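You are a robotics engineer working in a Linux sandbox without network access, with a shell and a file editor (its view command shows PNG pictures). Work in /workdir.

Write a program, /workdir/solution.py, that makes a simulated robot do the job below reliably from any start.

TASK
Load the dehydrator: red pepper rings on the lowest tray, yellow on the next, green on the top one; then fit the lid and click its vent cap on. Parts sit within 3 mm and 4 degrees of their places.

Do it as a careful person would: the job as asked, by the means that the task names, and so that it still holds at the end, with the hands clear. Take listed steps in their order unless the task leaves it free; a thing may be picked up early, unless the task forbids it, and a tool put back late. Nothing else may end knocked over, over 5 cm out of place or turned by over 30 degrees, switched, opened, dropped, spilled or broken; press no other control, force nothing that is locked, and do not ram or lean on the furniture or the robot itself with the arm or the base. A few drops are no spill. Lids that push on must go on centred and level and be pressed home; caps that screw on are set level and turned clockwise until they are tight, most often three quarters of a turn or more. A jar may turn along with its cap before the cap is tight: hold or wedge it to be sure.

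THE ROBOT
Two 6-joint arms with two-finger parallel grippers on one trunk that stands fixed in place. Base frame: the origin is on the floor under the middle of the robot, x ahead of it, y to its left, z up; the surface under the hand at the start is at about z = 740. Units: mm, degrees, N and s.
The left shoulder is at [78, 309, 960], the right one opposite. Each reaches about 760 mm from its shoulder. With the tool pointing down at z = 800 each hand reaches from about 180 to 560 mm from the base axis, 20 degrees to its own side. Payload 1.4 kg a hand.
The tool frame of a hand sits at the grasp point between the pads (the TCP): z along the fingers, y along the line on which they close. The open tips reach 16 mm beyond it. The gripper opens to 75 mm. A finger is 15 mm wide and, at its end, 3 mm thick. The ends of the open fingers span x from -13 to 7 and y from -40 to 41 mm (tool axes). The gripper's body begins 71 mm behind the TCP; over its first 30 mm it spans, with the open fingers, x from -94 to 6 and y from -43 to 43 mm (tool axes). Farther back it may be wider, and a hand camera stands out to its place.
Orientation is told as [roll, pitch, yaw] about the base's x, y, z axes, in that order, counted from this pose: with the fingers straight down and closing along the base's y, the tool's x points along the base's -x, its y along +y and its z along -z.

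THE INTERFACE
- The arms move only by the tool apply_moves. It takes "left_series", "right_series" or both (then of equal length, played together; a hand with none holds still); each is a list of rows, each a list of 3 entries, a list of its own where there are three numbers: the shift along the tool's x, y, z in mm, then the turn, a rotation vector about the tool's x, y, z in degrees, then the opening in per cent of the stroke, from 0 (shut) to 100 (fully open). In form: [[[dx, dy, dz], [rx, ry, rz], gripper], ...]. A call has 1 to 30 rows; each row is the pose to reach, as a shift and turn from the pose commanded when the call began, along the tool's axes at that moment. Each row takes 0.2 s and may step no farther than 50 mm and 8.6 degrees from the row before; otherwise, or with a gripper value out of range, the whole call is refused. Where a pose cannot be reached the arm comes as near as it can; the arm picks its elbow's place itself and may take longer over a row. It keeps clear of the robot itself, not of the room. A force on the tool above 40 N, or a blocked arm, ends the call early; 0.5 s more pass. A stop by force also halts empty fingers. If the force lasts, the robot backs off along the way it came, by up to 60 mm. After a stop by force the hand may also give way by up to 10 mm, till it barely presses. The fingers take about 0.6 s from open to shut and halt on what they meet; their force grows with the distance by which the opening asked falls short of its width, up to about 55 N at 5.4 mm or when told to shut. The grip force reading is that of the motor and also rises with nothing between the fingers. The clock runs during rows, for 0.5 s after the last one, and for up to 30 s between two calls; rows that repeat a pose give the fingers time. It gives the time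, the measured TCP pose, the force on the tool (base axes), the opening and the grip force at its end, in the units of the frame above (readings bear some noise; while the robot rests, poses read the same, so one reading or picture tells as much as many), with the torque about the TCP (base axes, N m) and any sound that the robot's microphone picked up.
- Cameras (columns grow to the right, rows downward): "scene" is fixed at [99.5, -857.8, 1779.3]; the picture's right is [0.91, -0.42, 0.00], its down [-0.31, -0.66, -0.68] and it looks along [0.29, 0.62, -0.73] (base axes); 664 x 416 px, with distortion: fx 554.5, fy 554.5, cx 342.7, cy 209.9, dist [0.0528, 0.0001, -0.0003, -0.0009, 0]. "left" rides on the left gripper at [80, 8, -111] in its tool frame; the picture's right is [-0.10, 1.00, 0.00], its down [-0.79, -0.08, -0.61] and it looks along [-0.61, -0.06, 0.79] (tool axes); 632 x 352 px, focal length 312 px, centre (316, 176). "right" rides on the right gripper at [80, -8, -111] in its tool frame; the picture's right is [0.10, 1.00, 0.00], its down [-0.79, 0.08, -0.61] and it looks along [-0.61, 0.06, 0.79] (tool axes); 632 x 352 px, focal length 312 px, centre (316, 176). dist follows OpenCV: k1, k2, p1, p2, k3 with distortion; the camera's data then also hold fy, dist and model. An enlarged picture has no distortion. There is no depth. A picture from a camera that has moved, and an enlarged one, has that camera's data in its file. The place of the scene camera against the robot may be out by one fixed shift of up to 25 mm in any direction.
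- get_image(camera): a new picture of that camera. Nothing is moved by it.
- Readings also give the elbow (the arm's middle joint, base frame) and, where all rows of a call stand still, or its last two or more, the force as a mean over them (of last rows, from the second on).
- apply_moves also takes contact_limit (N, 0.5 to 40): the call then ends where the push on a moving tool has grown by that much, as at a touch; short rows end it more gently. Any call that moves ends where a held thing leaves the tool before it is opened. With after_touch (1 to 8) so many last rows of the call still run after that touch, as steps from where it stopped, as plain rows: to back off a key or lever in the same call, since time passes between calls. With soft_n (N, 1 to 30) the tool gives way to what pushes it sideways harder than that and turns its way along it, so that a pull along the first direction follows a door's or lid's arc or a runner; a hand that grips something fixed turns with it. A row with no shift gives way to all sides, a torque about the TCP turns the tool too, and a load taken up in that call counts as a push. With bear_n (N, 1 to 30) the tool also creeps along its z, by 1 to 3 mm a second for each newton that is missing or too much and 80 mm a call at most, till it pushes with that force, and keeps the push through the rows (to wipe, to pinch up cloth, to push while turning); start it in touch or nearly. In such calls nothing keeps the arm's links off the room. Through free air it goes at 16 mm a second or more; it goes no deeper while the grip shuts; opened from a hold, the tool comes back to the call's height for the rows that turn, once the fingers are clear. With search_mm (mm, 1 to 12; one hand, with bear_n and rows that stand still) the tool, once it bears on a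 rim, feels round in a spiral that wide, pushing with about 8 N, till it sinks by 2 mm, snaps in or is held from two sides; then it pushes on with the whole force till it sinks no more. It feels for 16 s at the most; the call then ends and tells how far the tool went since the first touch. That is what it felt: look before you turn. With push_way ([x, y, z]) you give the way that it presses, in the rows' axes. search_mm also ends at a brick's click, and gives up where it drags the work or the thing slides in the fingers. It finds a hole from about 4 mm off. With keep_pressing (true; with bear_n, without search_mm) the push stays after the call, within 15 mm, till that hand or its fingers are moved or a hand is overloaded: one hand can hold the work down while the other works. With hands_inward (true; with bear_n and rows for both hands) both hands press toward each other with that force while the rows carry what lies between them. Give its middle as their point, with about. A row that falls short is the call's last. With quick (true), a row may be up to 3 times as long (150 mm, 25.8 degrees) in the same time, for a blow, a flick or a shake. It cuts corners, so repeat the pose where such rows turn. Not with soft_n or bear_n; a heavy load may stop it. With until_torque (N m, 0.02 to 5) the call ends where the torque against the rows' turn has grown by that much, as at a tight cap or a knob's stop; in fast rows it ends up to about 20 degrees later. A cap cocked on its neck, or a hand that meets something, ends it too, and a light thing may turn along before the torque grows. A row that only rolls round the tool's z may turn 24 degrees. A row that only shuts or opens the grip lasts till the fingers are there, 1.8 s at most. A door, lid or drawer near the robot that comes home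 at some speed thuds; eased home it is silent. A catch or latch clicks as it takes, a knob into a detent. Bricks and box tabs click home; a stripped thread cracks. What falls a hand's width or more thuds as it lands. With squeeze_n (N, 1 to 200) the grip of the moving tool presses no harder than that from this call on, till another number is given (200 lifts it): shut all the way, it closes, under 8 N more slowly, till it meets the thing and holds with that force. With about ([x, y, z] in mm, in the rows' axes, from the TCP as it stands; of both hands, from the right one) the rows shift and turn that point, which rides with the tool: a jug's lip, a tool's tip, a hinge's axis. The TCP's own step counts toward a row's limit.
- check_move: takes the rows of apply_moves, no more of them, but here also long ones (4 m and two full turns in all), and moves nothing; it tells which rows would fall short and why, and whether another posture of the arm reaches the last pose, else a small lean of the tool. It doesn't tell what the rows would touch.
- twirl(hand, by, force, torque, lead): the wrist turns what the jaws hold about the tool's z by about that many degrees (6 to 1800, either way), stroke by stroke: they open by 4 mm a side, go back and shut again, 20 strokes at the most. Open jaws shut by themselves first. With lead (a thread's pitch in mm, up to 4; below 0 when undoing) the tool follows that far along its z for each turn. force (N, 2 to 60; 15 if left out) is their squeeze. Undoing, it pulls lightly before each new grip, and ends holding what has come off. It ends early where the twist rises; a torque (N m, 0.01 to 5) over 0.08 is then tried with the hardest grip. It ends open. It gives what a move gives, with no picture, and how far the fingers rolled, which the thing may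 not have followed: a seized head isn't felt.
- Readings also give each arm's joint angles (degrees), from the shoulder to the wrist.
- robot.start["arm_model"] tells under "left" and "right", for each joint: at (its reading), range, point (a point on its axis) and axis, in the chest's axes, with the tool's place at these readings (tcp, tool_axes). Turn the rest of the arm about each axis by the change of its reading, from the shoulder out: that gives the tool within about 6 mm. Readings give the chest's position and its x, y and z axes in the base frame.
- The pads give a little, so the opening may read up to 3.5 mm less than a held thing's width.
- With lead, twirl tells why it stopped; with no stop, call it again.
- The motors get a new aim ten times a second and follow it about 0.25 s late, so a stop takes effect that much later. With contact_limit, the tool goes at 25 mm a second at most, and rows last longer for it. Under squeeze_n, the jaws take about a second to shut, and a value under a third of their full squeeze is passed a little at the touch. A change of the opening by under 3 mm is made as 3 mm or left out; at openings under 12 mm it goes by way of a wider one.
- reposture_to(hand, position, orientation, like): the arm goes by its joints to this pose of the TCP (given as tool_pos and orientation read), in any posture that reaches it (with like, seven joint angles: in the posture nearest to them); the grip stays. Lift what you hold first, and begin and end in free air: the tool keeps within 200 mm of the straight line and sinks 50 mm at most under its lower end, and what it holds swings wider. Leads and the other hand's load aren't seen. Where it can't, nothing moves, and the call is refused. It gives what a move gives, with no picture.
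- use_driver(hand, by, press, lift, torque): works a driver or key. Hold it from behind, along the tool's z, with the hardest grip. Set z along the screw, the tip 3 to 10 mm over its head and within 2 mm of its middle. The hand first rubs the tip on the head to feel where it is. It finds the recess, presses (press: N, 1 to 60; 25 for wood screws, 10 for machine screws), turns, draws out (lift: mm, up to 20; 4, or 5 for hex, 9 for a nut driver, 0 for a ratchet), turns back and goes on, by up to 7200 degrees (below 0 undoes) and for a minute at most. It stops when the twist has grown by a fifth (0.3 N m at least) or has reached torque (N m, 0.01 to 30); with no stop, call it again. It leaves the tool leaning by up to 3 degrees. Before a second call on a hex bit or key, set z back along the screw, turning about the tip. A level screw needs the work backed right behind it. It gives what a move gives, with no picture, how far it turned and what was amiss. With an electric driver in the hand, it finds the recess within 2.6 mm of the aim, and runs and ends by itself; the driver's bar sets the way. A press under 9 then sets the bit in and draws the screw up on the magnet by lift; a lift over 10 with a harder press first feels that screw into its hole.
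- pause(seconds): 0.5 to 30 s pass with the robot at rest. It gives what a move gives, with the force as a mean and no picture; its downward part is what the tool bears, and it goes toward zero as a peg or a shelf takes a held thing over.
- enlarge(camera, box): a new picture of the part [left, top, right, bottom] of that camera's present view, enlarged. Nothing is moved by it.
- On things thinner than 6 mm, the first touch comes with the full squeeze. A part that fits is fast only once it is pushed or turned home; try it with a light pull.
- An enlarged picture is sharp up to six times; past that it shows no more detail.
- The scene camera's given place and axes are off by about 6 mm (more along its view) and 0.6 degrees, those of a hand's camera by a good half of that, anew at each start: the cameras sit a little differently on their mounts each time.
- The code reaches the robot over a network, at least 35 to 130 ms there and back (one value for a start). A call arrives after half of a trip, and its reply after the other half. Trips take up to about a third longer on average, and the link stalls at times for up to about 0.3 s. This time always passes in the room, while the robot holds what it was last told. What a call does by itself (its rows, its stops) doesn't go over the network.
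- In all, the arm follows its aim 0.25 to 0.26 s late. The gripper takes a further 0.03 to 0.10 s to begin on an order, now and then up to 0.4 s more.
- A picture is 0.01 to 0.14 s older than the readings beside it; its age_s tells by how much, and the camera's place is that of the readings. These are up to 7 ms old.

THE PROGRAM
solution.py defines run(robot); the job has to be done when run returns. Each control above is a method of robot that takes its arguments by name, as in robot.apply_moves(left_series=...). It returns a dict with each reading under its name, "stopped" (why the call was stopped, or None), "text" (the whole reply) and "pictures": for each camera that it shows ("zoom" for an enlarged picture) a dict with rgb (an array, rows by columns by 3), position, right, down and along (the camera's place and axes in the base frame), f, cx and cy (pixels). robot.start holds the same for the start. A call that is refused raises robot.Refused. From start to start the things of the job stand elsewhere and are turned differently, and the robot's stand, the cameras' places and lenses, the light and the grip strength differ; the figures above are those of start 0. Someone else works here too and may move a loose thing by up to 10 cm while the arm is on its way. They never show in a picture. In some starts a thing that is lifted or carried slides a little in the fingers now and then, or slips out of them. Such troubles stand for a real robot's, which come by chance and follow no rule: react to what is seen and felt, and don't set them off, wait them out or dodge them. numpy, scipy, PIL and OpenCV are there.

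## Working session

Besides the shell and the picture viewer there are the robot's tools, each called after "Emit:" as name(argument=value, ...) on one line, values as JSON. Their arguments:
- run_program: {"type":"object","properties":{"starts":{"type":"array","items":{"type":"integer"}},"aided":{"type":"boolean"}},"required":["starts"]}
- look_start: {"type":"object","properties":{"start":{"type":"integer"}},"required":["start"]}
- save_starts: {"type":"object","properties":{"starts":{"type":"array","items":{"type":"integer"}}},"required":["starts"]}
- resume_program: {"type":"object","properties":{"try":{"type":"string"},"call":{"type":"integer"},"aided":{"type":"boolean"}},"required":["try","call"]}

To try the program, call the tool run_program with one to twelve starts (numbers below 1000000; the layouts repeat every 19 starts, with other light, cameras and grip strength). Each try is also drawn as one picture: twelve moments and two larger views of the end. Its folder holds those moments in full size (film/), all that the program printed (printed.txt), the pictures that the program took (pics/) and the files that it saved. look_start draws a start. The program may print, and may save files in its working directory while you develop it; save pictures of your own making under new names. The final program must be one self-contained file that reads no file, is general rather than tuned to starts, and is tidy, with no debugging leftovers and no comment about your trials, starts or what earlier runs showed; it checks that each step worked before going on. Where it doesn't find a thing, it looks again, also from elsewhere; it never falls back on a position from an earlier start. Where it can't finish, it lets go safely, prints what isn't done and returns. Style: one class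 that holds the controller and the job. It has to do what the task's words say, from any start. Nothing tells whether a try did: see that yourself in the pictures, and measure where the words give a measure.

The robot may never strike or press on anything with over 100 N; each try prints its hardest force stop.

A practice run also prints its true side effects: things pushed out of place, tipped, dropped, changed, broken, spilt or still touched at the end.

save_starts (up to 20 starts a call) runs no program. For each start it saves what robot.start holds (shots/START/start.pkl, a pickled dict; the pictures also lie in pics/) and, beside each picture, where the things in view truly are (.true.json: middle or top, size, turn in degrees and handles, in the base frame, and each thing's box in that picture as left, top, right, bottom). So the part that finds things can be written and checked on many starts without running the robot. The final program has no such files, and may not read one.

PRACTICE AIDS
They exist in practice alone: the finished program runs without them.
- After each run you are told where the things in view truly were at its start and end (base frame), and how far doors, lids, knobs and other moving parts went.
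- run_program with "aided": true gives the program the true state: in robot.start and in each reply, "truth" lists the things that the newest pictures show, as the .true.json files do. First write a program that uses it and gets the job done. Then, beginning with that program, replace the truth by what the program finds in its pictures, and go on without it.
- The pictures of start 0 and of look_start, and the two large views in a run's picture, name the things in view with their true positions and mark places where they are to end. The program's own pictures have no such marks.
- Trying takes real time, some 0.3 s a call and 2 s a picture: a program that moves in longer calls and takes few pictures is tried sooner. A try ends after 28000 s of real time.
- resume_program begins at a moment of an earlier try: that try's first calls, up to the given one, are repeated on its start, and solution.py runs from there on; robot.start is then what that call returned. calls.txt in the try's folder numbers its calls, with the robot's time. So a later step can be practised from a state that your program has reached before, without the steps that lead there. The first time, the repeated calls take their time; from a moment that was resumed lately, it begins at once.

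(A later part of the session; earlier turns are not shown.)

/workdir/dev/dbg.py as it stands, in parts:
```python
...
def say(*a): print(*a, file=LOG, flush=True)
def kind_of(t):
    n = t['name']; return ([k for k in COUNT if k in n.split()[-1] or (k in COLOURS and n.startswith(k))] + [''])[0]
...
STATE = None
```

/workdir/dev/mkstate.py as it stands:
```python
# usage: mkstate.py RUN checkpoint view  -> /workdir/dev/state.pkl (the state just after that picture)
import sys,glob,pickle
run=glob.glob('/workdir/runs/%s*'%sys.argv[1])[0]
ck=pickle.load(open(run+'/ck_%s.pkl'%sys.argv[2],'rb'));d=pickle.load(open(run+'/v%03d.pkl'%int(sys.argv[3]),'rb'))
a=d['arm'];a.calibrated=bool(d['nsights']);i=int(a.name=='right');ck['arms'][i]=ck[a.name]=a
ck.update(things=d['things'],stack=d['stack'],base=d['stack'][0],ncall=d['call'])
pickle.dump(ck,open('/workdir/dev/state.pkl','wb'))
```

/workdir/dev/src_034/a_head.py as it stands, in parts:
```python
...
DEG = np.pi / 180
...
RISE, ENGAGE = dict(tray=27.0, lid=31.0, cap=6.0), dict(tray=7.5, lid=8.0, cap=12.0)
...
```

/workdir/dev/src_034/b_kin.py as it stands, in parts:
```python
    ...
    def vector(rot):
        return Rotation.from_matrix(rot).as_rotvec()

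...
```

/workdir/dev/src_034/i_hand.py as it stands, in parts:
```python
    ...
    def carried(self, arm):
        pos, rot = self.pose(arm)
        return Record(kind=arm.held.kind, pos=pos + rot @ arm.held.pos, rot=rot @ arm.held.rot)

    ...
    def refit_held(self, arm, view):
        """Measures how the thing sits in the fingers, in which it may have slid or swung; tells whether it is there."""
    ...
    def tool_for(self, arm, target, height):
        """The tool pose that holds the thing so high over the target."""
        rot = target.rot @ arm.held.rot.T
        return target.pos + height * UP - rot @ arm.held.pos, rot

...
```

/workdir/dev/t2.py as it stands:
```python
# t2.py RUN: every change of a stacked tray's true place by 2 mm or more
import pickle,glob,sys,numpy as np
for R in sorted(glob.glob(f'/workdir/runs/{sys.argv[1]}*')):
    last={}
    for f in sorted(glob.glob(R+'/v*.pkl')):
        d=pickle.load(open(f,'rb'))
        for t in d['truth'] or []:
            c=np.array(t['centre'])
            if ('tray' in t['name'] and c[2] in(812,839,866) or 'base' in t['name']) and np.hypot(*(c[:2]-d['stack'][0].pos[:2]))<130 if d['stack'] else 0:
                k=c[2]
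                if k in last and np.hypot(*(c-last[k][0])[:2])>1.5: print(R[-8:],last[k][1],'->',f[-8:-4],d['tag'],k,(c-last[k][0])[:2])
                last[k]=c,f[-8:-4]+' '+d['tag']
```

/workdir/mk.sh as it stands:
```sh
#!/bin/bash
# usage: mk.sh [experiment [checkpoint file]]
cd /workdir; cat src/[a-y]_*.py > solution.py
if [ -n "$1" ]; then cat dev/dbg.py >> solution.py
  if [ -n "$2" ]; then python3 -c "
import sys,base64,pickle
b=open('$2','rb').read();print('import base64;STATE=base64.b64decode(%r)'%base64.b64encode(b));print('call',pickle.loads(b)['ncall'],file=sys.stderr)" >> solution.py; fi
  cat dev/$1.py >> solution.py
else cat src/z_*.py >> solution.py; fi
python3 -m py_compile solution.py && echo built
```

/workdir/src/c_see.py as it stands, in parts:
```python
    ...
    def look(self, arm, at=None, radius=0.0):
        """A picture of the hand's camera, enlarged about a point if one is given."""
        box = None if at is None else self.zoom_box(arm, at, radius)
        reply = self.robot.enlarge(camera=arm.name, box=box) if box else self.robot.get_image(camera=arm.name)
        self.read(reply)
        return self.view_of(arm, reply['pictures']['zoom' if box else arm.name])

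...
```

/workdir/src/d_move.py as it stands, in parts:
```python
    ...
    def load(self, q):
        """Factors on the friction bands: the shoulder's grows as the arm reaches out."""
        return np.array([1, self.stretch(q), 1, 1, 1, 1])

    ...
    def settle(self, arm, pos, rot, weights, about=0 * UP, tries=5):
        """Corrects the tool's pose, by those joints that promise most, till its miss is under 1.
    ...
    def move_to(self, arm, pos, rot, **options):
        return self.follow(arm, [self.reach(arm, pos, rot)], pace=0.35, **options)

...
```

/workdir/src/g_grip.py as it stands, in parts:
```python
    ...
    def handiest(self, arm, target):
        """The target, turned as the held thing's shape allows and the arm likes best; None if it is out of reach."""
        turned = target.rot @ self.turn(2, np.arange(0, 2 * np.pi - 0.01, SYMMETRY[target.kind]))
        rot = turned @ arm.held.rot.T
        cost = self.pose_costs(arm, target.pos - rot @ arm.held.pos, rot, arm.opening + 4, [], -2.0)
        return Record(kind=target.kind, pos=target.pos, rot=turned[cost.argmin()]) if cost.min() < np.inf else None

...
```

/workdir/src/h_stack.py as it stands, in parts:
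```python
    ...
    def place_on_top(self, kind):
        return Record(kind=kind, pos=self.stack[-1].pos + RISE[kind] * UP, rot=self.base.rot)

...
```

```bash
cd /workdir/dev; cat ev.py | head -40; python3 ev.py 035; python3 t2.py 035; for r in ../runs/035_*; do echo $r; grep -E "FAILED|STOPPED|force|END|thud" $r/log.txt | head -12; cat $r/printed.txt | head -5; done
```

```text
# ev.py RUN [v]: last true errors against the base; with v: changes of things on the stack
import pickle,glob,sys,numpy as np
for R in sorted(glob.glob(f'/workdir/runs/{sys.argv[1]}*')):
    last={};base=None;big=[]
    for f in sorted(glob.glob(R+'/v*.pkl')):
        d=pickle.load(open(f,'rb'))
        for t in d['truth'] or []:
            if 'base' in t['name']: base=t
        if base is None: continue
        a=np.radians(base['yaw']);M=np.array([[np.cos(a),-np.sin(a)],[np.sin(a),np.cos(a)]])
        for t in d['truth'] or []:
            c=np.array(t['centre']);p=(c-base['centre'])[:2]@M;n=t['name'].split()[0] if 'ring' in t['name'] else t['name'].split()[-1]
            if np.hypot(*p)>90 or c[2]<790 or n=='base': continue
            if 'ring' in t['name']:
                z=dict(red=807,yellow=834,green=861)[n];k=(n,*np.sign(p).astype(int).tolist());e=p-38.9*np.sign(p);y=(t['yaw']-base['yaw']+45)%90-45
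                if abs(c[2]-z)>1.5 and (k not in last or last[k][3]==0): continue
            else:
                k=(n,int(round((c[2]-812)/27)) if n=='tray' else 0);e=p;y=(t['yaw']-base['yaw']+5)%10-5 if n=='tray' else 0;z=812+27*k[1] if n=='tray' else dict(lid=895,cap=912)[n]
                if abs(c[2]-z)>1.5 and not (k in last and abs(c[2]-z)<14 and not d['arm'].held): continue
            s=(round(np.hypot(*e),1),y,c[2]-z,any(x.placed and np.linalg.norm(x.pos[:2]-d['stack'][0].pos[:2]-M@p)<9 and x.kind==n for x in d['things']),t['tilt'])
            if k in last and last[k][3] and (abs(s[0]-last[k][0])>1.4 or abs(s[1]-last[k][1])>1 or s[2]!=last[k][2]): big.append(f"   {f[-8:-4]} {d['tag']} {k} {last[k][0]}mm {last[k][1]:.0f}d -> {s[0]}mm {s[1]:.0f}d z{s[2]:.0f} tilt{s[4]}")
            last[k]=s
    w=lambda n:[v for k,v in last.items() if k[0]==n]
    print(R[-11:],' '.join('%s[%d] %.1f/%.0f'%(n,len(w(n)),max(v[0] for v in w(n)),max(abs(v[1]) for v in w(n))) for n in ('tray','red','yellow','green','lid','cap') if w(n)))
    if 'v' in sys.argv: print('\n'.join(big[:int(sys.argv[3])]))
035_start21 tray[3] 1.4/1 red[4] 2.2/2 yellow[4] 1.5/2 green[4] 2.0/2
035_start22 tray[3] 3.0/1 red[4] 2.2/2 yellow[4] 1.9/1 green[4] 2.9/1
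035_start23 tray[3] 1.4/1 red[4] 1.6/3 yellow[4] 2.7/2 green[4] 1.3/2
035_start25 tray[3] 1.0/1 red[4] 1.3/1 yellow[4] 1.3/1 green[4] 1.3/2
035_start28 tray[3] 1.4/1 red[4] 2.4/2 yellow[4] 1.5/2 green[4] 1.9/2
035_start29 tray[3] 1.0/2 red[4] 2.1/2 yellow[4] 1.4/1 green[4] 0.9/1
035_start30 tray[3] 1.4/0 red[4] 0.9/2 yellow[4] 2.2/2 green[4] 2.2/1
035_start32 tray[3] 2.0/0 red[4] 1.1/2 yellow[4] 1.4/1 green[4] 2.1/3
035_start36 tray[3] 2.2/1 red[4] 2.1/1 yellow[4] 3.0/1 green[4] 2.7/1
035_start38 tray[3] 1.4/1 red[4] 1.4/1 yellow[4] 1.9/2 green[4] 1.3/1 lid[1] 1.0/0
_start21 v050 nudge -> v051 measure_drift 812.0 [ 0. -2.]
_start22 v334 take -> v335 seat 866.0 [-3.  1.]
_start23 v132 nudge -> v133 measure_drift 839.0 [-1. -2.]
_start28 v038 rehearse -> v039 rehearse 771.0 [-51.  12.]
_start32 v322 take -> v323 seat 866.0 [-2.  0.]
_start36 v139 nudge -> v140 measure_drift 839.0 [-1. -2.]
_start38 v073 nudge -> v074 measure_drift 812.0 [-1.  2.]
_start38 v206 inspect -> v207 take 839.0 [-3. -1.]
_start38 v305 nudge -> v306 measure_drift 839.0 [2. 0.]
../runs/035_start21
<in_place FAILED
END 785 1395.1 101.156950355
../runs/035_start22
<in_place FAILED
END 791 1506.1 153.621913322
../runs/035_start23
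<take FAILED
END 742 1297.6 97.266855645
../runs/035_start25
  !! STOPPED 349 apply_moves stopped in row 12 (left hand): the held thing left the tool; the commanded pose is now the measured one
  !! TEXT 349 apply_moves ["left joints allow a turn about the tool's z of: [120.0, -110.0]", 'heard: thud', 'stopped in row 12 (left hand): the held thing left the tool; the commanded pose is now the measured one']
END 850 1570.8 123.126994003
../runs/035_start28
<rehearse FAILED
<in_place FAILED
END 783 1436.8 91.887570341
../runs/035_start29
<take FAILED
END 805 1466.6 129.563733203
../runs/035_start30
END 792 1496.4 166.803079578
../runs/035_start32
END 791 1410.2 106.783086551
../runs/035_start36
END 787 1415.0 101.71839191
../runs/035_start38
<inspect FAILED
<in_place FAILED
<in_place FAILED
<in_place FAILED
<guide FAILED
<in_place FAILED
END 1074 1978.2 149.096588833
```

```bash
cd /workdir/runs; for s in 22 32; do echo == $s; awk '/CHECKPOINT 4_add_rings/{p=1} p' 035_start$s/log.txt | cut -c1-190 | head -90; done
```

```text
== 22
CHECKPOINT 4_add_rings call 694 time 1311.1
>add_part 694 lid
>check_part 694 lid
   refit v322 tray [478.1 312.1 882.9] yaw -29.6 lean 0.1 d [-0.1 -1.1  0.4] m 0.78 s 0.39  | true [463. 317. 883.] -20.0 0
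>clear_base 696
CHECKPOINT 4_clear_base call 696 time 1313.8
>relay 696 lid [660.5 -12.7 779.4] yaw 0.0 lean 0.5
>inspect 696 right lid [660.5 -12.7 779.4] yaw 0.0 lean 0.5
>take 699 right lid [651.8 -20.1 775. ] yaw -0.0 lean 0.5 cost 6.8 tilt 45
   refit v324 lid [651.  -14.8 775.7] yaw -0.0 lean 0.3 d [-0.8  5.3  0.7] m 0.86 s 0.78  
   refit v325 lid [651.7 -16.5 775.7] yaw -0.0 lean 0.3 d [ 0.7 -1.8 -0. ] m 0.81 s 0.84  
   settle 2 moves [-0.5 -0.2  0.7] [0.1 0.1 0.3]
   grip 707 0 -> 34.2 26.1
>set_down 709 right lid [350.  -15.  788.5] yaw -47.4 lean 0.0
   grip 715 46.1 -> 46.1 0.0
>inspect 716 left lid [349.9 -15.5 788.7] yaw 12.7 lean 0.1
>rehearse 719 cost 0.2 tilt 5
   refit v329 tray [478.2 310.9 882.9] yaw -30.2 lean 0.1 d [ 0.1 -1.3  0. ] m 0.84 s 0.34  | true [463. 317. 883.] -20.0 0
   refit v330 tray [478.4 312.7 883.2] yaw -29.5 lean 0.1 d [0.2 1.8 0.3] m 0.84 s 0.34  | true [463. 317. 883.] -20.0 0
>take 724 left lid [356.2 -26.2 787.8] yaw -0.0 lean 1.0 cost 0.2 tilt 5
   refit v331 lid [356.5 -27.5 788.8] yaw -0.0 lean 1.2 d [ 0.2 -1.4  1.1] m 0.88 s 0.74  
   refit v332 lid [355.2 -29.1 789. ] yaw -0.0 lean 1.0 d [-1.2 -1.6  0.1] m 0.85 s 0.74  
   settle 0 moves [1.1 0.6 0.4] [-0.2  0.  -0.1]
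   grip 730 0 -> 34.4 27.5
   refit v333 lid [354.9 -27.5 825.7] yaw -0.0 lean 1.2 d [0.7 0.5 0.1] m 0.84 s 0.62  
   refit v334 lid [479.3 312.5 953.8] yaw 50.7 lean 0.1 d [0.1 0.3 0.3] m 0.64 s 0.60  
>seat 734 left lid [478.4 312.7 914.2] yaw 50.0 lean 0.0
   settle 0 moves [-0.5 -0.3 -1.1] [-0.   0.1  0.3]
   refit v335 lid [478.3 312.6 913.9] yaw 50.2 lean 0.1 d [-0.2 -0.   0. ] m 0.70 s 0.60  
   grip 738 46.3 -> 46.3 0.1
>check_part 739 lid
   refit v336 lid [476.2 311.5 914.4] yaw 50.2 lean 0.7 d [-2.1 -1.2  0.6] m 0.60 s 0.87  
>measure_drift 741
   refit v337 lid [477.1 313.8 913.1] yaw 50.2 lean 0.5 d [ 0.9  2.3 -1. ] m 0.74 s 0.80  
<drift lid [-1.29  0.04] None
CHECKPOINT 5_add_part call 744 time 1422.1
>add_part 744 cap
>check_part 744 cap
   refit v338 lid [476.9 313.6 913.4] yaw 50.2 lean 0.6 d [ 0.7  2.1 -0.8] m 0.69 s 0.81  
>clear_base 746
CHECKPOINT 5_clear_base call 746 time 1424.8
>inspect 746 left cap [270.2 280.7 756. ] yaw 26.3 lean 0.6
>rehearse 748 cost 1.0 tilt 5
   refit v340 lid [477.1 312.6 913.1] yaw 50.2 lean 0.1 d [ 0.2 -1.  -0.3] m 0.96 s 0.75  
   refit v341 lid [477.9 313.3 913.6] yaw 50.2 lean 0.2 d [0.8 0.7 0.6] m 0.87 s 0.74  
>take 753 left cap [270.3 281.2 758.9] yaw 27.2 lean 0.9 cost 1.0 tilt 5
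   refit v342 cap [273.1 279.  758.2] yaw 26.2 lean 0.7 d [ 2.8 -2.2 -0.7] m 0.89 s 1.00  
   refit v343 cap [273.5 281.1 757. ] yaw 27.0 lean 0.7 d [ 0.5  2.1 -1.2] m 0.85 s 1.00  
   settle 0 moves [-0.8  0.8  0.1] [ 0.   0.1 -0. ]
   grip 759 0 -> 42.0 25.5
   refit v344 cap [275.5 279.4 794.7] yaw 26.2 lean 0.8 d [ 1.5 -1.8 -2. ] m 0.80 s 0.86  
   refit v345 cap [478.  313.2 957.5] yaw 90.6 lean 0.8 d [ 0.2  0.1 -0.2] m 0.78 s 0.85  
>click_on 763 left cap [477.9 313.3 919.6] yaw 90.0 lean 0.0
>guide 763 left cap [477.9 313.3 919.6] yaw 90.0 lean 0.0 
   refit v346 lid [477.1 313.2 913.5] yaw 50.2 lean 0.0 d [-0.8 -0.1 -0.1] m 0.87 s 0.46  
   refit v347 cap [477.2 313.  958.5] yaw 90.3 lean 0.7 d [-0.8 -0.2  1.1] m 0.84 s 0.87  
   refit v348 lid [477.  313.5 913.4] yaw 50.2 lean 0.0 d [-0.2  0.3 -0.1] m 0.82 s 0.42  
   refit v349 cap [477.8 312.8 946.3] yaw 90.2 lean 0.3 d [-0.  -0.   0.1] m 0.89 s 0.87  
   refit v350 lid [477.3 313.5 913.3] yaw 50.2 lean 0.0 d [ 0.4  0.  -0.1] m 0.84 s 0.37  
   refit v351 cap [477.8 313.2 937. ] yaw 90.0 lean 0.3 d [-0. -0.  0.] m 0.90 s 0.87  
   settle 3 moves [-0.1 -0.   1.1] [-0.   0.  -0.6]
   refit v352 lid [477.6 313.6 913.3] yaw 50.2 lean 0.0 d [0.3 0.1 0. ] m 0.90 s 0.37  
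   refit v353 cap [477.4 313.4 936.2] yaw 89.4 lean 0.1 d [ 0.1  0.  -0.1] m 0.90 s 0.87  
   settle 0 moves [-0.2 -0.1  0.9] [-0.  -0.  -0.6]
   refit v354 cap [477.2 313.6 926.2] yaw 90.1 lean 0.1 d [ 0.  0. -0.] m 0.90 s 0.87  
  !! TEXT 780 apply_moves ["left joints allow a turn about the tool's z of: [130.0, -110.0]", 'heard: snap']
   grip 782 54.0 -> 54.0 0.0
>check_part 783 cap
   refit v356 cap [476.6 312.  920.4] yaw 90.2 lean 0.3 d [-0.4 -1.6  0.3] m 0.98 s 1.00  
>measure_drift 786
   refit v357 cap [476.3 314.1 920.2] yaw 90.4 lean 0.2 d [-0.2  2.1  0.9] m 0.97 s 0.99  
<drift cap [-1.06  0.34] None
CHECKPOINT 6_add_part call 789 time 1500.2
END 791 1506.1 153.621913322
== 32
CHECKPOINT 4_add_rings call 673 time 1180.5
>add_part 673 lid
>check_part 673 lid
   refit v310 tray [418.4 275.1 882.8] yaw -39.4 lean 0.2 d [-0.4 -1.6  0.4] m 0.92 s 0.42  | true [413. 268. 883.] 150.0 0
>clear_base 675
CHECKPOINT 4_clear_base call 675 time 1183.1
>relay 675 lid [ 689.1 -143.1  773.9] yaw -0.0 lean 0.7
>inspect 675 right lid [ 689.1 -143.1  773.9] yaw -0.0 lean 0.7
>take 678 right lid [ 685.2 -145.3  772.3] yaw -0.0 lean 1.0 cost 6.2 tilt 40
   refit v312 lid [ 686.  -144.3  771.5] yaw 0.0 lean 1.3 d [ 0.8  1.  -0.8] m 0.84 s 0.79  
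   refit v313 lid [ 685.8 -143.4  771.8] yaw -0.0 lean 1.2 d [-0.2  0.8  0.3] m 0.78 s 0.80  
   settle 0 moves [-1.4 -0.2 -0.6] [-0.   0.2  0. ]
   grip 684 0 -> 34.2 28.8
   refit v314 lid [ 680.  -144.5  801.3] yaw 0.0 lean 2.3 d [-0.4  0.4  0.5] m 0.65 s 0.73  
>set_down 686 right lid [350.  -15.  788.5] yaw -47.4 lean 0.0
   refit v315 lid [346.5 -20.9 824.1] yaw 31.8 lean 1.1 d [0.1 0.1 0. ] m 0.64 s 0.73  
   grip 692 46.2 -> 46.2 0.1
>inspect 693 left lid [349.4 -16.2 786.8] yaw 32.6 lean 0.2
>rehearse 696 cost 0.1 tilt 0
   refit v317 tray [418.3 275.6 882.7] yaw -39.4 lean 0.2 d [-0.1  0.5 -0.1] m 0.92 s 0.36  | true [413. 268. 883.] 150.0 0
   refit v318 tray [418.6 276.3 882.5] yaw -39.1 lean 0.1 d [ 0.3  0.7 -0.2] m 0.91 s 0.36  | true [413. 268. 883.] 150.0 0
>take 701 left lid [346.9 -23.8 786.9] yaw -0.0 lean 0.9 cost 0.1 tilt 0
   refit v319 lid [347.1 -21.7 788.5] yaw -0.0 lean 0.7 d [0.1 2.1 1.6] m 0.93 s 0.74  
   refit v320 lid [345.  -24.4 788.7] yaw -0.0 lean 0.6 d [-2.  -2.7  0.2] m 0.87 s 0.75  
   settle 2 moves [ 0.1  0.2 -0. ] [0.2 0.1 0.1]
   grip 709 0 -> 34.2 27.9
   refit v321 lid [343.5 -22.4 823.9] yaw -0.0 lean 0.7 d [-0.2  0.7  0. ] m 0.80 s 0.59  
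   refit v322 lid [420.6 276.5 953.1] yaw 50.2 lean 0.4 d [-0.1  0.2  0.4] m 0.80 s 0.58  
>seat 713 left lid [418.6 276.3 913.5] yaw 50.5 lean 0.0
   settle 5 moves [ 1.6 -0.1  0.1] [ 0.2 -0.2 -1.4]
   refit v323 lid [418.3 276.5 913.4] yaw 50.5 lean 0.3 d [-0.  -0.1 -0.1] m 0.83 s 0.58  
   grip 722 46.2 -> 46.1 0.1
>check_part 723 lid
   refit v324 lid [417.6 278.1 912.5] yaw 50.5 lean 0.4 d [-0.7  1.7 -0.9] m 0.85 s 0.81  
>measure_drift 725
   refit v325 lid [418.3 277.1 912.3] yaw 50.5 lean 0.3 d [ 0.7 -1.  -1.2] m 0.86 s 0.80  
<drift lid [-1.26  0.53] None
>nudge 728 left 
   refit v326 lid [417.6 276.8 913.4] yaw 50.5 lean 0.2 d [-0.  -1.3 -0.1] m 0.97 s 0.74  
   refit v327 lid [417.7 277.9 913.6] yaw 50.5 lean 0.2 d [0.2 1.1 0.2] m 0.87 s 0.74  
   refit v328 lid [417.8 277.4 913.4] yaw 50.5 lean 0.2 d [ 0.1 -0.5 -0.2] m 0.85 s 0.73  
   settle 1 moves [-0.2 -0.5  0.9] [-0.5 -0.1  0.5]
   refit v329 lid [417.7 277.6 913.3] yaw 50.5 lean 0.2 d [-0.2  0.2 -0. ] m 0.85 s 0.73  
   settle 1 moves [0.3 0.1 0.8] [-0.3 -0.2  0.9]
   refit v330 lid [417.8 277.5 913.4] yaw 50.5 lean 0.2 d [ 0.1 -0.1  0. ] m 0.90 s 0.73  
   settle 0 moves [0.2 0.3 0.8] [-0.3 -0.2  0.9]
   grip 739 0 -> 34.3 5.5
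   grip 740 56.0 -> 56.4 0.1
>measure_drift 741
   refit v331 lid [419.5 276.8 912.1] yaw 50.5 lean 0.2 d [ 1.7 -0.7 -1.3] m 0.82 s 0.80  
<drift lid [-0.17  0.26] None
CHECKPOINT 5_add_part call 744 time 1327.7
>add_part 744 cap
>check_part 744 cap
   refit v332 lid [418.8 277.1 912.7] yaw 50.5 lean 0.2 d [ 1.  -0.4 -0.7] m 0.88 s 0.78  
>clear_base 746
CHECKPOINT 5_clear_base call 746 time 1330.2
>inspect 746 left cap [262.4 257.4 758.2] yaw 4.9 lean 0.5
>rehearse 748 cost 3.5 tilt 15
   refit v334 lid [417.5 276.  912.8] yaw 50.5 lean 0.2 d [-1.3 -1.1  0.1] m 0.90 s 0.77  
   refit v335 lid [417.9 275.8 913.4] yaw 50.5 lean 0.0 d [ 0.4 -0.2  0.6] m 0.91 s 0.74  
>take 753 left cap [263.6 256.9 758.6] yaw 4.6 lean 0.6 cost 3.5 tilt 15
   refit v336 cap [264.4 255.5 757.3] yaw 4.5 lean 1.5 d [ 0.8 -1.4 -1.3] m 0.99 s 1.00  
   refit v337 cap [264.6 256.6 757. ] yaw 4.9 lean 1.5 d [ 0.2  1.1 -0.3] m 0.99 s 1.00  
   settle 1 moves [-0.4 -0.2 -0.3] [-0.4 -0.3 -0.1]
   grip 761 0 -> 41.8 21.9
   refit v338 cap [265.7 255.9 797. ] yaw 4.6 lean 0.9 d [-0.3  0.2 -0.3] m 0.96 s 0.86  
   refit v339 cap [418.8 274.6 955.3] yaw 45.5 lean 2.7 d [ 0.2 -0.4 -1. ] m 0.90 s 0.87  
>click_on 765 left cap [417.9 275.8 919.4] yaw 45.5 lean 0.0
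>guide 765 left cap [417.9 275.8 919.4] yaw 45.5 lean 0.0 
   refit v340 lid [416.6 275.8 913.3] yaw 50.5 lean 0.0 d [-1.3  0.1 -0. ] m 0.68 s 0.40  
   refit v341 cap [418.7 274.8 956. ] yaw 45.6 lean 2.9 d [-0.1  0.2  0.7] m 0.94 s 0.87  
   refit v342 lid [416.8 275.2 913.4] yaw 50.5 lean 0.0 d [ 0.2 -0.7  0. ] m 0.75 s 0.32  
   refit v343 cap [418.3 274.7 942.6] yaw 45.4 lean 1.0 d [ 0. -0.  0.] m 0.97 s 0.88  
   refit v344 lid [416.9 275.  913.4] yaw 50.5 lean 0.0 d [ 0.1 -0.2  0.1] m 0.71 s 0.29  
   refit v345 cap [418.2 274.6 934.7] yaw 45.6 lean 0.1 d [0. 0. 0.] m 0.96 s 0.87  
   settle 1 moves [ 0.  -0.1 -0.4] [-0.   0.4 -0.1]
   refit v346 lid [417.1 274.9 913.4] yaw 50.5 lean 0.0 d [ 0.2 -0.1 -0. ] m 0.76 s 0.29  
   refit v347 cap [416.9 274.9 935. ] yaw 45.4 lean 0.5 d [ 0. -0. -0.] m 0.96 s 0.87  
   settle 0 moves [-0.1  0.1 -0.4] [-0.   0.5 -0.1]
   refit v348 cap [417.  275.4 926.3] yaw 45.3 lean 0.5 d [-0.  0.  0.] m 0.96 s 0.87  
  !! TEXT 780 apply_moves ["left joints allow a turn about the tool's z of: [70.0, -170.0]", 'heard: snap']
   grip 782 53.8 -> 53.9 0.1
>check_part 783 cap
   refit v350 cap [417.8 276.2 920.2] yaw 44.7 lean 0.3 d [0.8 0.4 0.1] m 0.99 s 1.00  
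>measure_drift 786
   refit v351 cap [418.1 276.6 920.3] yaw 44.9 lean 0.3 d [0.3 0.4 0.9] m 0.98 s 1.00  
<drift cap [-0.2  -0.03] None
CHECKPOINT 6_add_part call 789 time 1404.6
END 791 1410.2 106.783086551
```

```bash
cd /workdir/runs; for r in 035_*; do echo "$r: $(grep -E '^<drift|^>nudge|^>seat' $r/log.txt | sed -E 's/<drift //; s/>nudge.*/NUDGE/; s/>seat [0-9]+ left ([a-z]+).*/SEAT/' | tr -s ' ' | tr '\n' ';')"; done; awk '/>seat/{c++} c==2' 035_start36/log.txt | cut -c1-170 | head -50
```

```text
035_start21: base [0. 0.] [0. 0.];SEAT;tray [0.43 1.85] [0. 2.];NUDGE;tray [0.17 0.41] [0. 0.];tray [-0.44 -1.35] [-1. -2.];SEAT;tray [-0.74 -0.42] [-1. -1.];tray [-0.41 -0.32] [-1. -1.];SEAT;tray [-0.33 0.64] [-1. 0.];tray [-0.1 0.72] [-1. 0.];SEAT;lid [0.75 0.4 ] None;cap [1.08 0.73] None;NUDGE;cap [0.35 0.22] None;
035_start22: base [0. 0.] [0. 0.];SEAT;tray [ 0.75 -1.5 ] [ 1. -1.];NUDGE;tray [0.04 0.66] [0. 0.];tray [-0.31 0.22] [0. 0.];SEAT;tray [ 0.08 -0.79] [0. 0.];tray [-0.28 -0.97] [0. 0.];SEAT;tray [-0.28 -0.72] [ 0. -1.];tray [-0.38 -0.84] [ 0. -1.];SEAT;lid [-1.29 0.04] None;cap [-1.06 0.34] None;
035_start23: base [0. 0.] [0. 0.];SEAT;tray [0.44 0.58] [1. 1.];tray [0.62 0.57] [1. 1.];SEAT;tray [1.54 2.22] [1. 2.];NUDGE;tray [-0.15 -0.33] [0. 0.];tray [-0.09 0.74] [0. 0.];SEAT;tray [-0.37 0.31] [0. 0.];tray [-0.29 0.49] [0. 0.];SEAT;lid [-0.26 0.98] None;cap [0.52 1.46] None;NUDGE;cap [-0.3 -0.53] None;
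035_start25: base [0. 0.] [0. 0.];SEAT;tray [-0.33 0.02] [0. 0.];tray [-0.81 -0.22] [0. 0.];SEAT;tray [-0.08 -0.5 ] [ 0. -1.];tray [-0.07 -0.93] [ 0. -1.];SEAT;tray [-1.58 -1.36] [-1. -1.];NUDGE;tray [0.18 0.43] [0. 0.];tray [0.21 0.36] [0. 0.];SEAT;lid [-0.62 0.28] None;cap [-0.31 1.23] None;
035_start28: base [0. 0.] [0. 0.];base [0. 0.] [0. 0.];SEAT;tray [ 0.79 -0.48] [1. 0.];tray [ 1.14 -0.27] [1. 0.];SEAT;tray [0.58 0.67] [1. 1.];tray [0.74 0.34] [1. 1.];SEAT;tray [0.81 0.03] [1. 1.];tray [0.59 0.21] [1. 1.];SEAT;lid [ 0.71 -0.66] None;cap [ 0.74 -0.64] None;
035_start29: base [0. 0.] [0. 0.];SEAT;tray [ 0.74 -0.94] [ 1. -1.];tray [ 0.72 -0.45] [1. 0.];SEAT;tray [1.15 0.19] [1. 0.];tray [ 1.05 -0.59] [1. 0.];SEAT;tray [0.97 1.51] [1. 1.];NUDGE;tray [0.72 0.7 ] [1. 1.];tray [0.49 0.52] [1. 1.];SEAT;lid [-1.15 0.24] None;cap [-0.78 0.59] None;
035_start30: base [0. 0.] [0. 0.];SEAT;tray [0.46 1.06] [0. 1.];tray [0.11 0.91] [0. 1.];SEAT;tray [0.27 1.2 ] [0. 1.];tray [0.38 1.02] [0. 1.];SEAT;tray [0.25 0.99] [0. 1.];tray [0.02 0.44] [0. 1.];SEAT;lid [-0.56 2.68] None;NUDGE;lid [ 0.48 -0.26] None;cap [ 0.23 -0.13] None;
035_start32: base [0. 0.] [0. 0.];SEAT;tray [ 1.3 -0.49] [1. 0.];NUDGE;tray [0.2 0.7] [0. 0.];tray [0.45 0.97] [0. 0.];SEAT;tray [0.18 1.4 ] [0. 1.];NUDGE;tray [-0.12 -0.23] [0. 0.];tray [ 0. -0.41] [0. 0.];SEAT;tray [-0.49 0.33] [0. 0.];tray [-0.6 0.36] [0. 0.];SEAT;lid [-1.26 0.53] None;NUDGE;lid [-0.17 0.26] None;cap [-0.2 -0.03] None;
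035_start36: base [0. 0.] [0. 0.];SEAT;tray [0.62 1.14] [0. 1.];tray [0.65 1.38] [0. 1.];SEAT;tray [0.71 2.16] [0. 1.];NUDGE;tray [0.75 2.84] [0. 1.];NUDGE;tray [-0.24 0.51] [-1. -1.];tray [-0.1 -0.45] [-1. -1.];SEAT;tray [ 0.2 -0.87] [ 0. -2.];tray [ 0.36 -0.94] [ 0. -2.];SEAT;lid [-1.48 -1.63] None;NUDGE;lid [-1.36 -1.89] None;NUDGE;lid [-0.11 -1.27] None;cap [-0.38 -1.21] None;
035_start38: base [0. 0.] [0. 0.];SEAT;tray [ 0.25 -1.87] [ 1. -1.];NUDGE;tray [-0.26 0.91] [0. 1.];tray [0.46 0.18] [0. 1.];SEAT;tray [ 0.77 -0.04] [1. 1.];tray [-2.23 -0.74] [-2. 0.];NUDGE;tray [-0.59 0.5 ] [0. 0.];SEAT;tray [ 0.11 -0.14] [0. 1.];tray [-0.38 0.46] [0. 1.];SEAT;lid [0.54 0.09] None;cap [ 0.56 -0.08] None;
>seat 292 left tray [419.2 222.2 856. ] yaw -69.5 lean 0.0
   settle 1 moves [-0.2 -0.   1.2] [-0.1 -0.2  0.4]
   refit v128 tray [419.5 221.9 855.9] yaw -69.5 lean 0.1 d [ 0. -0.  0.] m 0.87 s 0.62  | true [413. 219. 856.] 1.0 0
   grip 297 45.1 -> 45.1 0.0
>check_part 298 tray
   refit v129 tray [418.9 223.4 855.3] yaw -69.3 lean 0.1 d [-0.6  1.5 -0.5] m 0.92 s 0.85  | true [413. 219. 856.] 1.0 0
>measure_drift 300
   refit v130 tray [418.8 223.5 855.5] yaw -69.4 lean 0.0 d [-0.   0.  -0.5] m 0.92 s 0.84  | true [413. 219. 856.] 1.0 0
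<drift tray [0.71 2.16] [0. 1.]
>nudge 303 left 
   refit v131 tray [419.4 222.6 855.9] yaw -69.4 lean 0.2 d [ 0.6 -0.9 -0.1] m 0.90 s 0.72  | true [413. 219. 856.] 1.0 0
   refit v132 tray [419.5 223.2 855.7] yaw -69.4 lean 0.1 d [ 0.   0.6 -0.1] m 0.88 s 0.69  | true [413. 219. 856.] 1.0 0
   refit v133 tray [419.2 223.3 855.7] yaw -69.3 lean 0.1 d [-0.3  0.1 -0. ] m 0.87 s 0.68  | true [413. 219. 856.] 1.0 0
   settle 1 moves [-0.3  0.1  1.1] [-0.1 -0.5  0.4]
   refit v134 tray [419.6 223.3 855.3] yaw -69.5 lean 0.1 d [ 0.4 -0.  -0.4] m 0.86 s 0.68  | true [413. 219. 856.] 1.0 0
   settle 2 moves [-0.3  0.1  0.6] [-0.1 -0.5 -0.2]
   refit v135 tray [419.6 222.7 855.6] yaw -69.4 lean 0.2 d [ 0.  -0.6  0.4] m 0.86 s 0.68  | true [413. 219. 856.] 1.0 0
   settle 1 moves [-0.3 -0.   0.2] [-0.7 -0.4 -1.6]
>measure_drift 316
   refit v136 tray [418.9 224.1 855.4] yaw -69.3 lean 0.0 d [-0.7  1.4 -0.2] m 0.92 s 0.84  | true [413. 219. 856.] 1.0 0
<drift tray [0.75 2.84] [0. 1.]
>nudge 319 left 
   refit v137 tray [419.4 223.3 855.9] yaw -69.4 lean 0.1 d [-0.2  0.6  0.2] m 0.90 s 0.72  | true [413. 219. 856.] 1.0 0
   refit v138 tray [419.4 223.4 855.9] yaw -69.4 lean 0.1 d [-0.   0.1  0.1] m 0.88 s 0.69  | true [413. 219. 856.] 1.0 0
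   refit v139 tray [419.7 223.3 855.7] yaw -69.4 lean 0.1 d [ 0.3 -0.1 -0.2] m 0.85 s 0.68  | true [413. 219. 856.] 1.0 0
   settle 0 moves [ 0.5 -0.1  0.1] [-0.   0.1  0. ]
   grip 326 0 -> 33.4 6.0
   grip 327 56.0 -> 56.4 0.1
>measure_drift 328
   refit v140 tray [418.  221.8 855.3] yaw -69.3 lean 0.1 d [-1.7 -1.5 -0.4] m 0.92 s 0.85  | true [412. 217. 856.] 1.0 0
<drift tray [-0.24  0.51] [-1. -1.]
CHECKPOINT 3_add_part call 331 time 637.3
>add_rings 331 yellow
>check_rings 331 yellow
   refit v141 tray [417.4 219.1 856. ] yaw -69.7 lean 0.1 d [-2.3 -4.2  0.3] m 0.93 s 0.85  | true [412. 217. 856.] 1.0 0
<check_rings empty 4
>inspect 333 left yellow [ 242.8 -147.3  771.1] yaw -54.3 lean 0.3
>take 335 left yellow [ 242.8 -151.2  768.3] yaw 35.8 lean 2.0 cost 4.8 tilt 10
   refit v143 yellow [ 243.4 -149.4  772.6] yaw 36.1 lean 2.4 d [0.6 1.8 4.3] m 0.79 s 1.00  | true [ 238. -148.  766.] 36.0 0
   refit v144 yellow [ 239.7 -149.8  772.6] yaw 35.4 lean 2.7 d [-3.7 -0.4 -0.1] m 0.78 s 1.00  | true [ 238. -148.  766.] 36.0 0
   settle 1 moves [ 0.4  1.  -0.2] [-0.4  0.8  0.3]
   grip 343 0 -> 52.4 4.4
   refit v145 yellow [ 240.7 -150.3  813.2] yaw 35.8 lean 2.0 d [ 0.2  0.5 -0.5] m 0.76 s 0.80  | true [ 239. -149.  808.] 35.0 0
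   refit v146 yellow [380.  254.4 882.6] yaw 1.2 lean 0.5 d [-0.3  0.1  1.2] m 0.69 s 0.79  | true [375. 249. 881.] 0.0 2
>guide 347 left yellow [378.3 257.4 841.9] yaw 0.5 lean 0.0 
   refit v147 tray [417.4 222.4 855.8] yaw -69.5 lean 0.1 d [ 0.   3.3 -0.2] m 0.93 s 0.47  | true [412. 217. 856.] 1.0 0
   refit v148 yellow [380.2 254.4 881.9] yaw 0.9 lean 0.6 d [ 0.2 -0.  -0.8] m 0.55 s 0.82  | true [375. 249. 881.] 0.0 2
   refit v148 yellow [380.2 254.3 881.8] yaw 1.2 lean 0.4 d [-0.4  0.1  0.8] m 0.57 s 0.83  | true [375. 249. 881.] 0.0 2
   refit v149 tray [417.2 219.6 856. ] yaw -69.5 lean 0.1 d [-0.2 -2.8  0.2] m 0.85 s 0.44  | true [412. 217. 856.] 1.0 0
   refit v150 yellow [378.8 259.6 853.3] yaw 0.5 lean 0.4 d [-0.   0.1 -0.2] m 0.55 s 0.82  | true [374. 257. 852.] 0.0 2
```

```bash
cd /workdir/dev; cat sv.py; python3 sv.py 035_start22 334 335 336 337
```

```text
# usage: sv.py run ids...   shows views with the program's idea of the things
from off import *
g,j=offline();globals().update(g)
run=glob.glob('/workdir/runs/%s*'%sys.argv[1])[0];ims=[];raw='raw' in sys.argv
for k in [a for a in sys.argv[2:] if a.isdigit()]:
    f='%s/v%03d.pkl'%(run,int(k));d=pickle.load(open(f,'rb'));held=getattr(d['arm'],'held',None);v=loadv(j,f)
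    th=[] if raw else [t for t in d.get('things',[]) if t.pos is not None and j.gap(t.pos,v.tcp)<400]
    if held and not raw: th.append(Record(kind=held.kind,pos=v.tcp+v.tool@held.pos,rot=v.tool@held.rot))
    im=draw(j,v,th);cv2.putText(im,'v%s %s'%(k,d['tag']),(4,14),0,.5,(255,255,0));ims.append(im)
mont(ims,2 if len(ims)<7 else 3);print('ok')
ok
```

View /workdir/dev/m1.png

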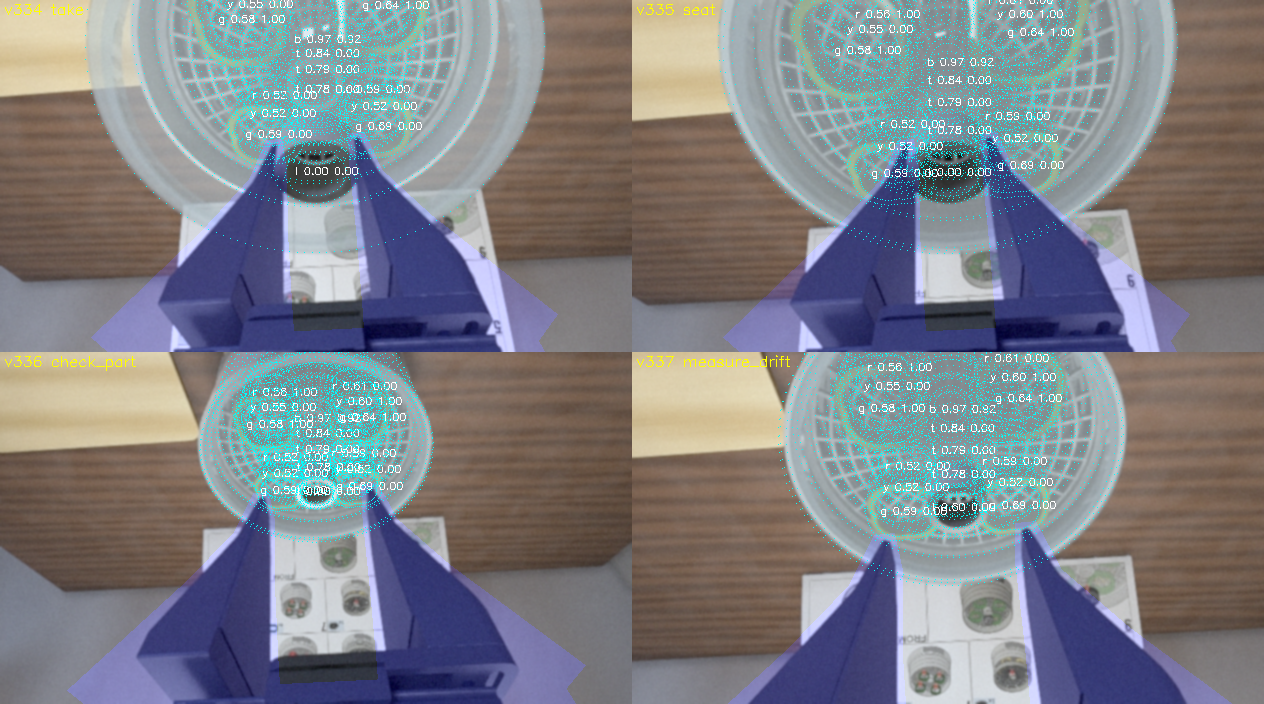

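```bash
cd /workdir/dev; python3 mkstate.py 035_start22 4_clear_base 334; cat > exp.py <<'EOF'
class X(Dbg):
    def main(j):
        arm = j.left
        j.refit_held(arm, j.look(arm))
        target = j.handiest(arm, j.place_on_top('lid'))
        there = Record(pos=target.pos, rot=target.rot)
        pose = j.tool_for(arm, there, ENGAGE['lid'] + 3.5)
        j.move_to(arm, *pose)
        j.settle(arm, *pose, (1.5, 1.5, 0.4, 70, 70, 20), arm.held.pos)
        send = j.send
        def slow(arm, commands, **k):
            for c in commands:
                ok = send(arm, [c], **k); v = j.look(arm); t = j.carried(arm)
                tr = [np.array(x['centre']) for x in j.robot.truth if kind_of(x) == 'tray']
                say('row', (t.pos - target.pos).round(1), (j.vector(t.rot @ target.rot.T) / DEG).round(1), (arm.q / DEG).round(2), j.robot.last.get('left_wrist_force'), *tr)
            return ok
        j.send = slow
        j.move_to(arm, *j.tool_for(arm, there, -2), learning=0)
def run(robot): X(robot, STATE).main()
EOF
cd ..; ./mk.sh exp dev/state.pkl; sed -n 730,740p runs/035_start22/calls.txt | cut -c1-200
```

```text
built
730 1393.3 s apply_moves
731 1396.3 s apply_moves
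732 1396.4 s get_image
733 1402.8 s apply_moves
734 1402.9 s get_image
735 1405.5 s apply_moves
736 1408.1 s apply_moves
737 1408.2 s get_image
738 1409.7 s apply_moves
739 1412.5 s apply_moves
740 1416.7 s apply_movescall 734
```

Emit:
resume_program(try="035_start22", call=734, aided=true)

```text
start 22: the program ran to its end; ended at 1422 s after 23 calls; force stops 0; side effects: dh lid is still touched; picture: runs/036_start22/film.png
truly, at the start (base frame, mm): dehydrator base middle [463.0, 318.0, 771.0], turned -90.0 degrees; drying tray middle [333.0, 542.0, 757.0], turned 2.0 degrees; red pepper ring middle [375.0, -50.0, 758.0], turned 10.0 degrees; red pepper ring middle [334.0, 32.0, 758.0], turned -80.0 degrees; red pepper ring middle [278.0, -242.0, 748.0], turned -157.0 degrees; red pepper ring middle [341.0, 121.0, 758.0], turned -136.0 degrees; drying tray middle [327.0, 813.0, 757.0], turned 87.0 degrees; yellow pepper ring middle [640.0, 239.0, 748.0], turned -147.0 degrees; yellow pepper ring middle [414.0, -199.0, 755.0], turned -148.0 degrees; yellow pepper ring middle [288.0, -48.0, 758.0], turned 36.0 degrees; yellow pepper ring middle [494.0, -150.0, 758.0], turned -175.0 degrees; drying tray middle [576.0, 608.0, 757.0], turned 12.0 degrees; green pepper ring middle [498.0, 31.0, 758.0], turned -98.0 degrees; green pepper ring middle [666.0, -178.0, 748.0], turned 41.0 degrees; green pepper ring middle [518.0, 154.0, 755.0], turned -107.0 degrees; green pepper ring middle [420.0, 150.0, 758.0], turned 99.0 degrees
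truly, at the end (base frame, mm): dehydrator base middle [463.0, 318.0, 771.0], turned -90.0 degrees; drying tray middle [462.0, 317.0, 812.0], turned -40.0 degrees; red pepper ring middle [424.0, 279.0, 807.0], turned 91.0 degrees; red pepper ring middle [500.0, 278.0, 807.0], turned -89.0 degrees; red pepper ring middle [424.0, 355.0, 807.0], turned -92.0 degrees; drying tray middle [462.0, 317.0, 839.0], turned 30.0 degrees; yellow pepper ring middle [500.0, 279.0, 834.0], turned -180.0 degrees; yellow pepper ring middle [423.0, 356.0, 834.0], turned -1.0 degrees; yellow pepper ring middle [423.0, 279.0, 834.0], turned 89.0 degrees; yellow pepper ring middle [501.0, 357.0, 834.0], turned -89.0 degrees; drying tray middle [461.0, 318.0, 866.0], turned -19.0 degrees; green pepper ring middle [500.0, 280.0, 861.0], turned -90.0 degrees; green pepper ring middle [424.0, 279.0, 861.0], turned 90.0 degrees; green pepper ring middle [500.0, 357.0, 861.0], turned -89.0 degrees; green pepper ring middle [423.0, 357.0, 861.0], turned 89.0 degrees; dehydrator lid middle [461.0, 319.0, 895.0], turned 60.0 degrees
```

```bash
cd /workdir; cut -c1-220 runs/036_start22/log.txt; python3 - <<'EOF'
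import glob,json
for f in sorted(glob.glob('/workdir/shots/*/pics/*scene.json'))[:19]:
    d=json.load(open(f));print(f.split('/')[3],{k:d[k] for k in d if k in('position','along','f','fx')})
EOF
```

```text
   refit v1 lid [479.2 312.3 953.8] yaw 50.7 lean 0.2 d [0.1 0.2 0.3] m 0.66 s 0.60  
   settle 3 moves [-0.2 -0.1 -0.3] [ 0.  -0.  -0.4]
row [-0.   1.3 10.5] [ 0.  -0.  -0.2] [  1.97  39.9   49.95 -91.1    0.38  -5.57] None [462. 317. 812.] [462. 317. 839.] [463. 317. 866.]
row [-1.1  1.5 -0.7] [-0.   0.6  0.2] [  2.05  40.32  51.84 -92.8    0.34  -5.25] None [462. 317. 812.] [462. 317. 839.] [461. 318. 866.]
row [-0.5  1.3 -1. ] [-0.   0.5  0.2] [  2.03  40.37  51.83 -92.94   0.33  -5.23] None [462. 317. 812.] [462. 317. 839.] [461. 318. 866.]
row [-0.5  1.5 -1.3] [0.  0.5 0.3] [  2.02  40.37  51.91 -93.02   0.44  -5.12] None [462. 317. 812.] [462. 317. 839.] [461. 318. 866.]
row [-0.5  1.6 -1.4] [0.  0.5 0.3] [  2.04  40.37  51.92 -93.04   0.44  -5.14] None [462. 317. 812.] [462. 317. 839.] [461. 318. 866.]
row [-0.5  1.6 -1.5] [0.  0.5 0.3] [  2.04  40.37  51.95 -93.06   0.44  -5.14] None [462. 317. 812.] [462. 317. 839.] [461. 318. 866.]
row [-0.5  1.6 -1.5] [0.  0.5 0.3] [  2.04  40.37  51.95 -93.06   0.44  -5.14] None [462. 317. 812.] [462. 317. 839.] [461. 318. 866.]
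row [-0.5  1.6 -1.5] [0.  0.5 0.3] [  2.04  40.37  51.95 -93.06   0.44  -5.14] None [462. 317. 812.] [462. 317. 839.] [461. 318. 866.]
row [-0.1  0.5 -1. ] [0.  0.4 0.1] [  1.88  40.35  51.86 -93.05   0.43  -5.18] None [462. 317. 812.] [462. 317. 839.] [461. 318. 866.]
0 {'position': [99.5, -857.8, 1779.3], 'along': [0.289, 0.617, -0.732], 'f': 554.5}
1 {'position': [24.3, 25.0, 1456.6], 'along': [0.4055, 0.144, -0.9027], 'f': 341.0}
10 {'position': [-9.8, -1.8, 2235.1], 'along': [0.2737, 0.0986, -0.9567], 'f': 554.5}
11 {'position': [-69.1, 22.4, 2271.4], 'along': [0.3285, 0.1064, -0.9385], 'f': 554.5}
12 {'position': [166.7, -423.8, 1780.2], 'along': [0.2276, 0.4559, -0.8604], 'f': 428.2}
13 {'position': [171.8, -285.5, 1808.7], 'along': [0.204, 0.358, -0.9112], 'f': 365.9}
14 {'position': [168.5, 25.9, 1880.2], 'along': [0.2064, 0.15, -0.9669], 'f': 421.5}
15 {'position': [-233.7, -1286.3, 1447.7], 'along': [0.3749, 0.8457, -0.3798], 'f': 554.5}
16 {'position': [70.3, -902.5, 1602.6], 'along': [0.2483, 0.7537, -0.6085], 'f': 554.5}
17 {'position': [208.6, -593.7, 1552.3], 'along': [0.2145, 0.6043, -0.7674], 'f': 397.2}
18 {'position': [185.8, 298.6, 1964.3], 'along': [0.2476, -0.0155, -0.9687], 'f': 523.2}
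2 {'position': [-36.5, 501.5, 2247.8], 'along': [0.2762, -0.1649, -0.9469], 'f': 554.5}
3 {'position': [180.3, -514.5, 1600.7], 'along': [0.2046, 0.5918, -0.7797], 'f': 398.9}
4 {'position': [144.7, 351.2, 1954.8], 'along': [0.2107, -0.1123, -0.9711], 'f': 484.4}
5 {'position': [186.1, 338.7, 1927.5], 'along': [0.2296, -0.1077, -0.9673], 'f': 460.1}
6 {'position': [192.0, 69.1, 1904.4], 'along': [0.204, 0.1056, -0.9733], 'f': 384.6}
7 {'position': [156.8, 471.2, 1930.8], 'along': [0.0977, -0.202, -0.9745], 'f': 369.3}
8 {'position': [-236.1, -1630.0, 2014.1], 'along': [0.3233, 0.7825, -0.5321], 'f': 554.5}
9 {'position': [145.4, -40.6, 1921.1], 'along': [0.172, 0.1316, -0.9763], 'f': 355.6}
```

```bash
cd /workdir/dev; python3 - <<'EOF'
import pickle,glob,numpy as np
np.set_printoptions(precision=2,suppress=True,linewidth=170)
D=np.pi/180
for f in sorted(glob.glob('/workdir/runs/036_start22/v*.pkl')):
    a=pickle.load(open(f,'rb'))['arm'];print(f[-8:],'q',a.q/D,'q-cmd',(a.q-a.command)/D)
print(a.band/D)
for r in sorted(glob.glob('/workdir/runs/035_*')):
    a=pickle.load(open(r+'/ck_4_clear_base.pkl','rb'))['left'];print(r[-7:],(a.band/D).ravel())
EOF
```

```text
v001.pkl q [  1.78  40.89  41.77 -83.91   0.51  -4.28] q-cmd [ 0.05  1.05 -0.51  0.32 -0.16  0.6 ]
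v002.pkl q [  1.97  39.9   49.95 -91.1    0.38  -5.57] q-cmd [-0.23 -0.95 -0.8   0.36 -0.07 -0.73]
v003.pkl q [  2.05  40.32  51.84 -92.8    0.34  -5.25] q-cmd [-0.28 -0.84 -1.07  0.79 -0.12 -0.94]
v004.pkl q [  2.03  40.37  51.83 -92.94   0.33  -5.23] q-cmd [-0.31 -0.79 -1.08  0.66 -0.12 -0.92]
v005.pkl q [  2.02  40.37  51.91 -93.02   0.44  -5.12] q-cmd [-0.33 -0.83 -1.31  0.87 -0.03 -0.89]
v006.pkl q [  2.04  40.37  51.92 -93.04   0.44  -5.14] q-cmd [-0.33 -0.87 -1.59  1.15 -0.03 -0.97]
v007.pkl q [  2.04  40.37  51.95 -93.06   0.44  -5.14] q-cmd [-0.35 -0.91 -1.87  1.42 -0.03 -1.04]
v008.pkl q [  2.04  40.37  51.95 -93.06   0.44  -5.14] q-cmd [-0.35 -0.91 -1.87  1.42 -0.03 -1.04]
v009.pkl q [  2.04  40.37  51.95 -93.06   0.44  -5.14] q-cmd [-0.35 -0.91 -1.87  1.42 -0.03 -1.04]
v010.pkl q [  1.88  40.35  51.86 -93.05   0.43  -5.18] q-cmd [ 0.09  0.93 -0.86  0.93 -0.04 -0.1 ]
[[-0.52 -1.13 -1.11 -0.4  -0.83 -0.93]
 [ 0.68  2.26  1.08  0.61  0.67  1.04]]
start21 [-0.71 -1.25 -0.97 -0.71 -1.01 -0.77  0.73  1.87  0.91  1.03  0.82  0.68]
start22 [-0.57 -1.26 -1.12 -0.72 -0.85 -0.93  0.63  1.87  1.06  0.84  0.83  0.82]
start23 [-0.55 -1.3  -0.74 -0.63 -1.   -0.78  0.51  1.85  1.02  0.45  0.7   0.67]
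start25 [-0.62 -1.36 -0.69 -0.93 -0.82 -0.8   0.53  1.75  1.46  0.7   0.98  0.78]
start28 [-0.64 -1.39 -0.53 -0.59 -0.92 -0.86  0.47  1.64  1.04  0.76  1.01  0.88]
start29 [-0.44 -1.37 -1.43 -0.51 -0.92 -0.75  0.5   1.81  0.9   1.01  0.89  0.58]
start30 [-0.78 -1.14 -0.88 -0.64 -0.66 -0.71  0.7   2.12  0.84  0.89  0.66  0.63]
start32 [-0.62 -1.01 -1.25 -0.66 -1.03 -0.94  0.78  1.91  0.8   1.11  0.88  0.7 ]
start36 [-0.46 -1.34 -0.74 -0.97 -1.02 -1.12  0.8   1.71  0.97  1.05  0.71  0.6 ]
start38 [-0.68 -1.38 -0.37 -0.71 -0.98 -0.62  0.54  1.78  1.14  0.52  0.89  0.9 ]
```

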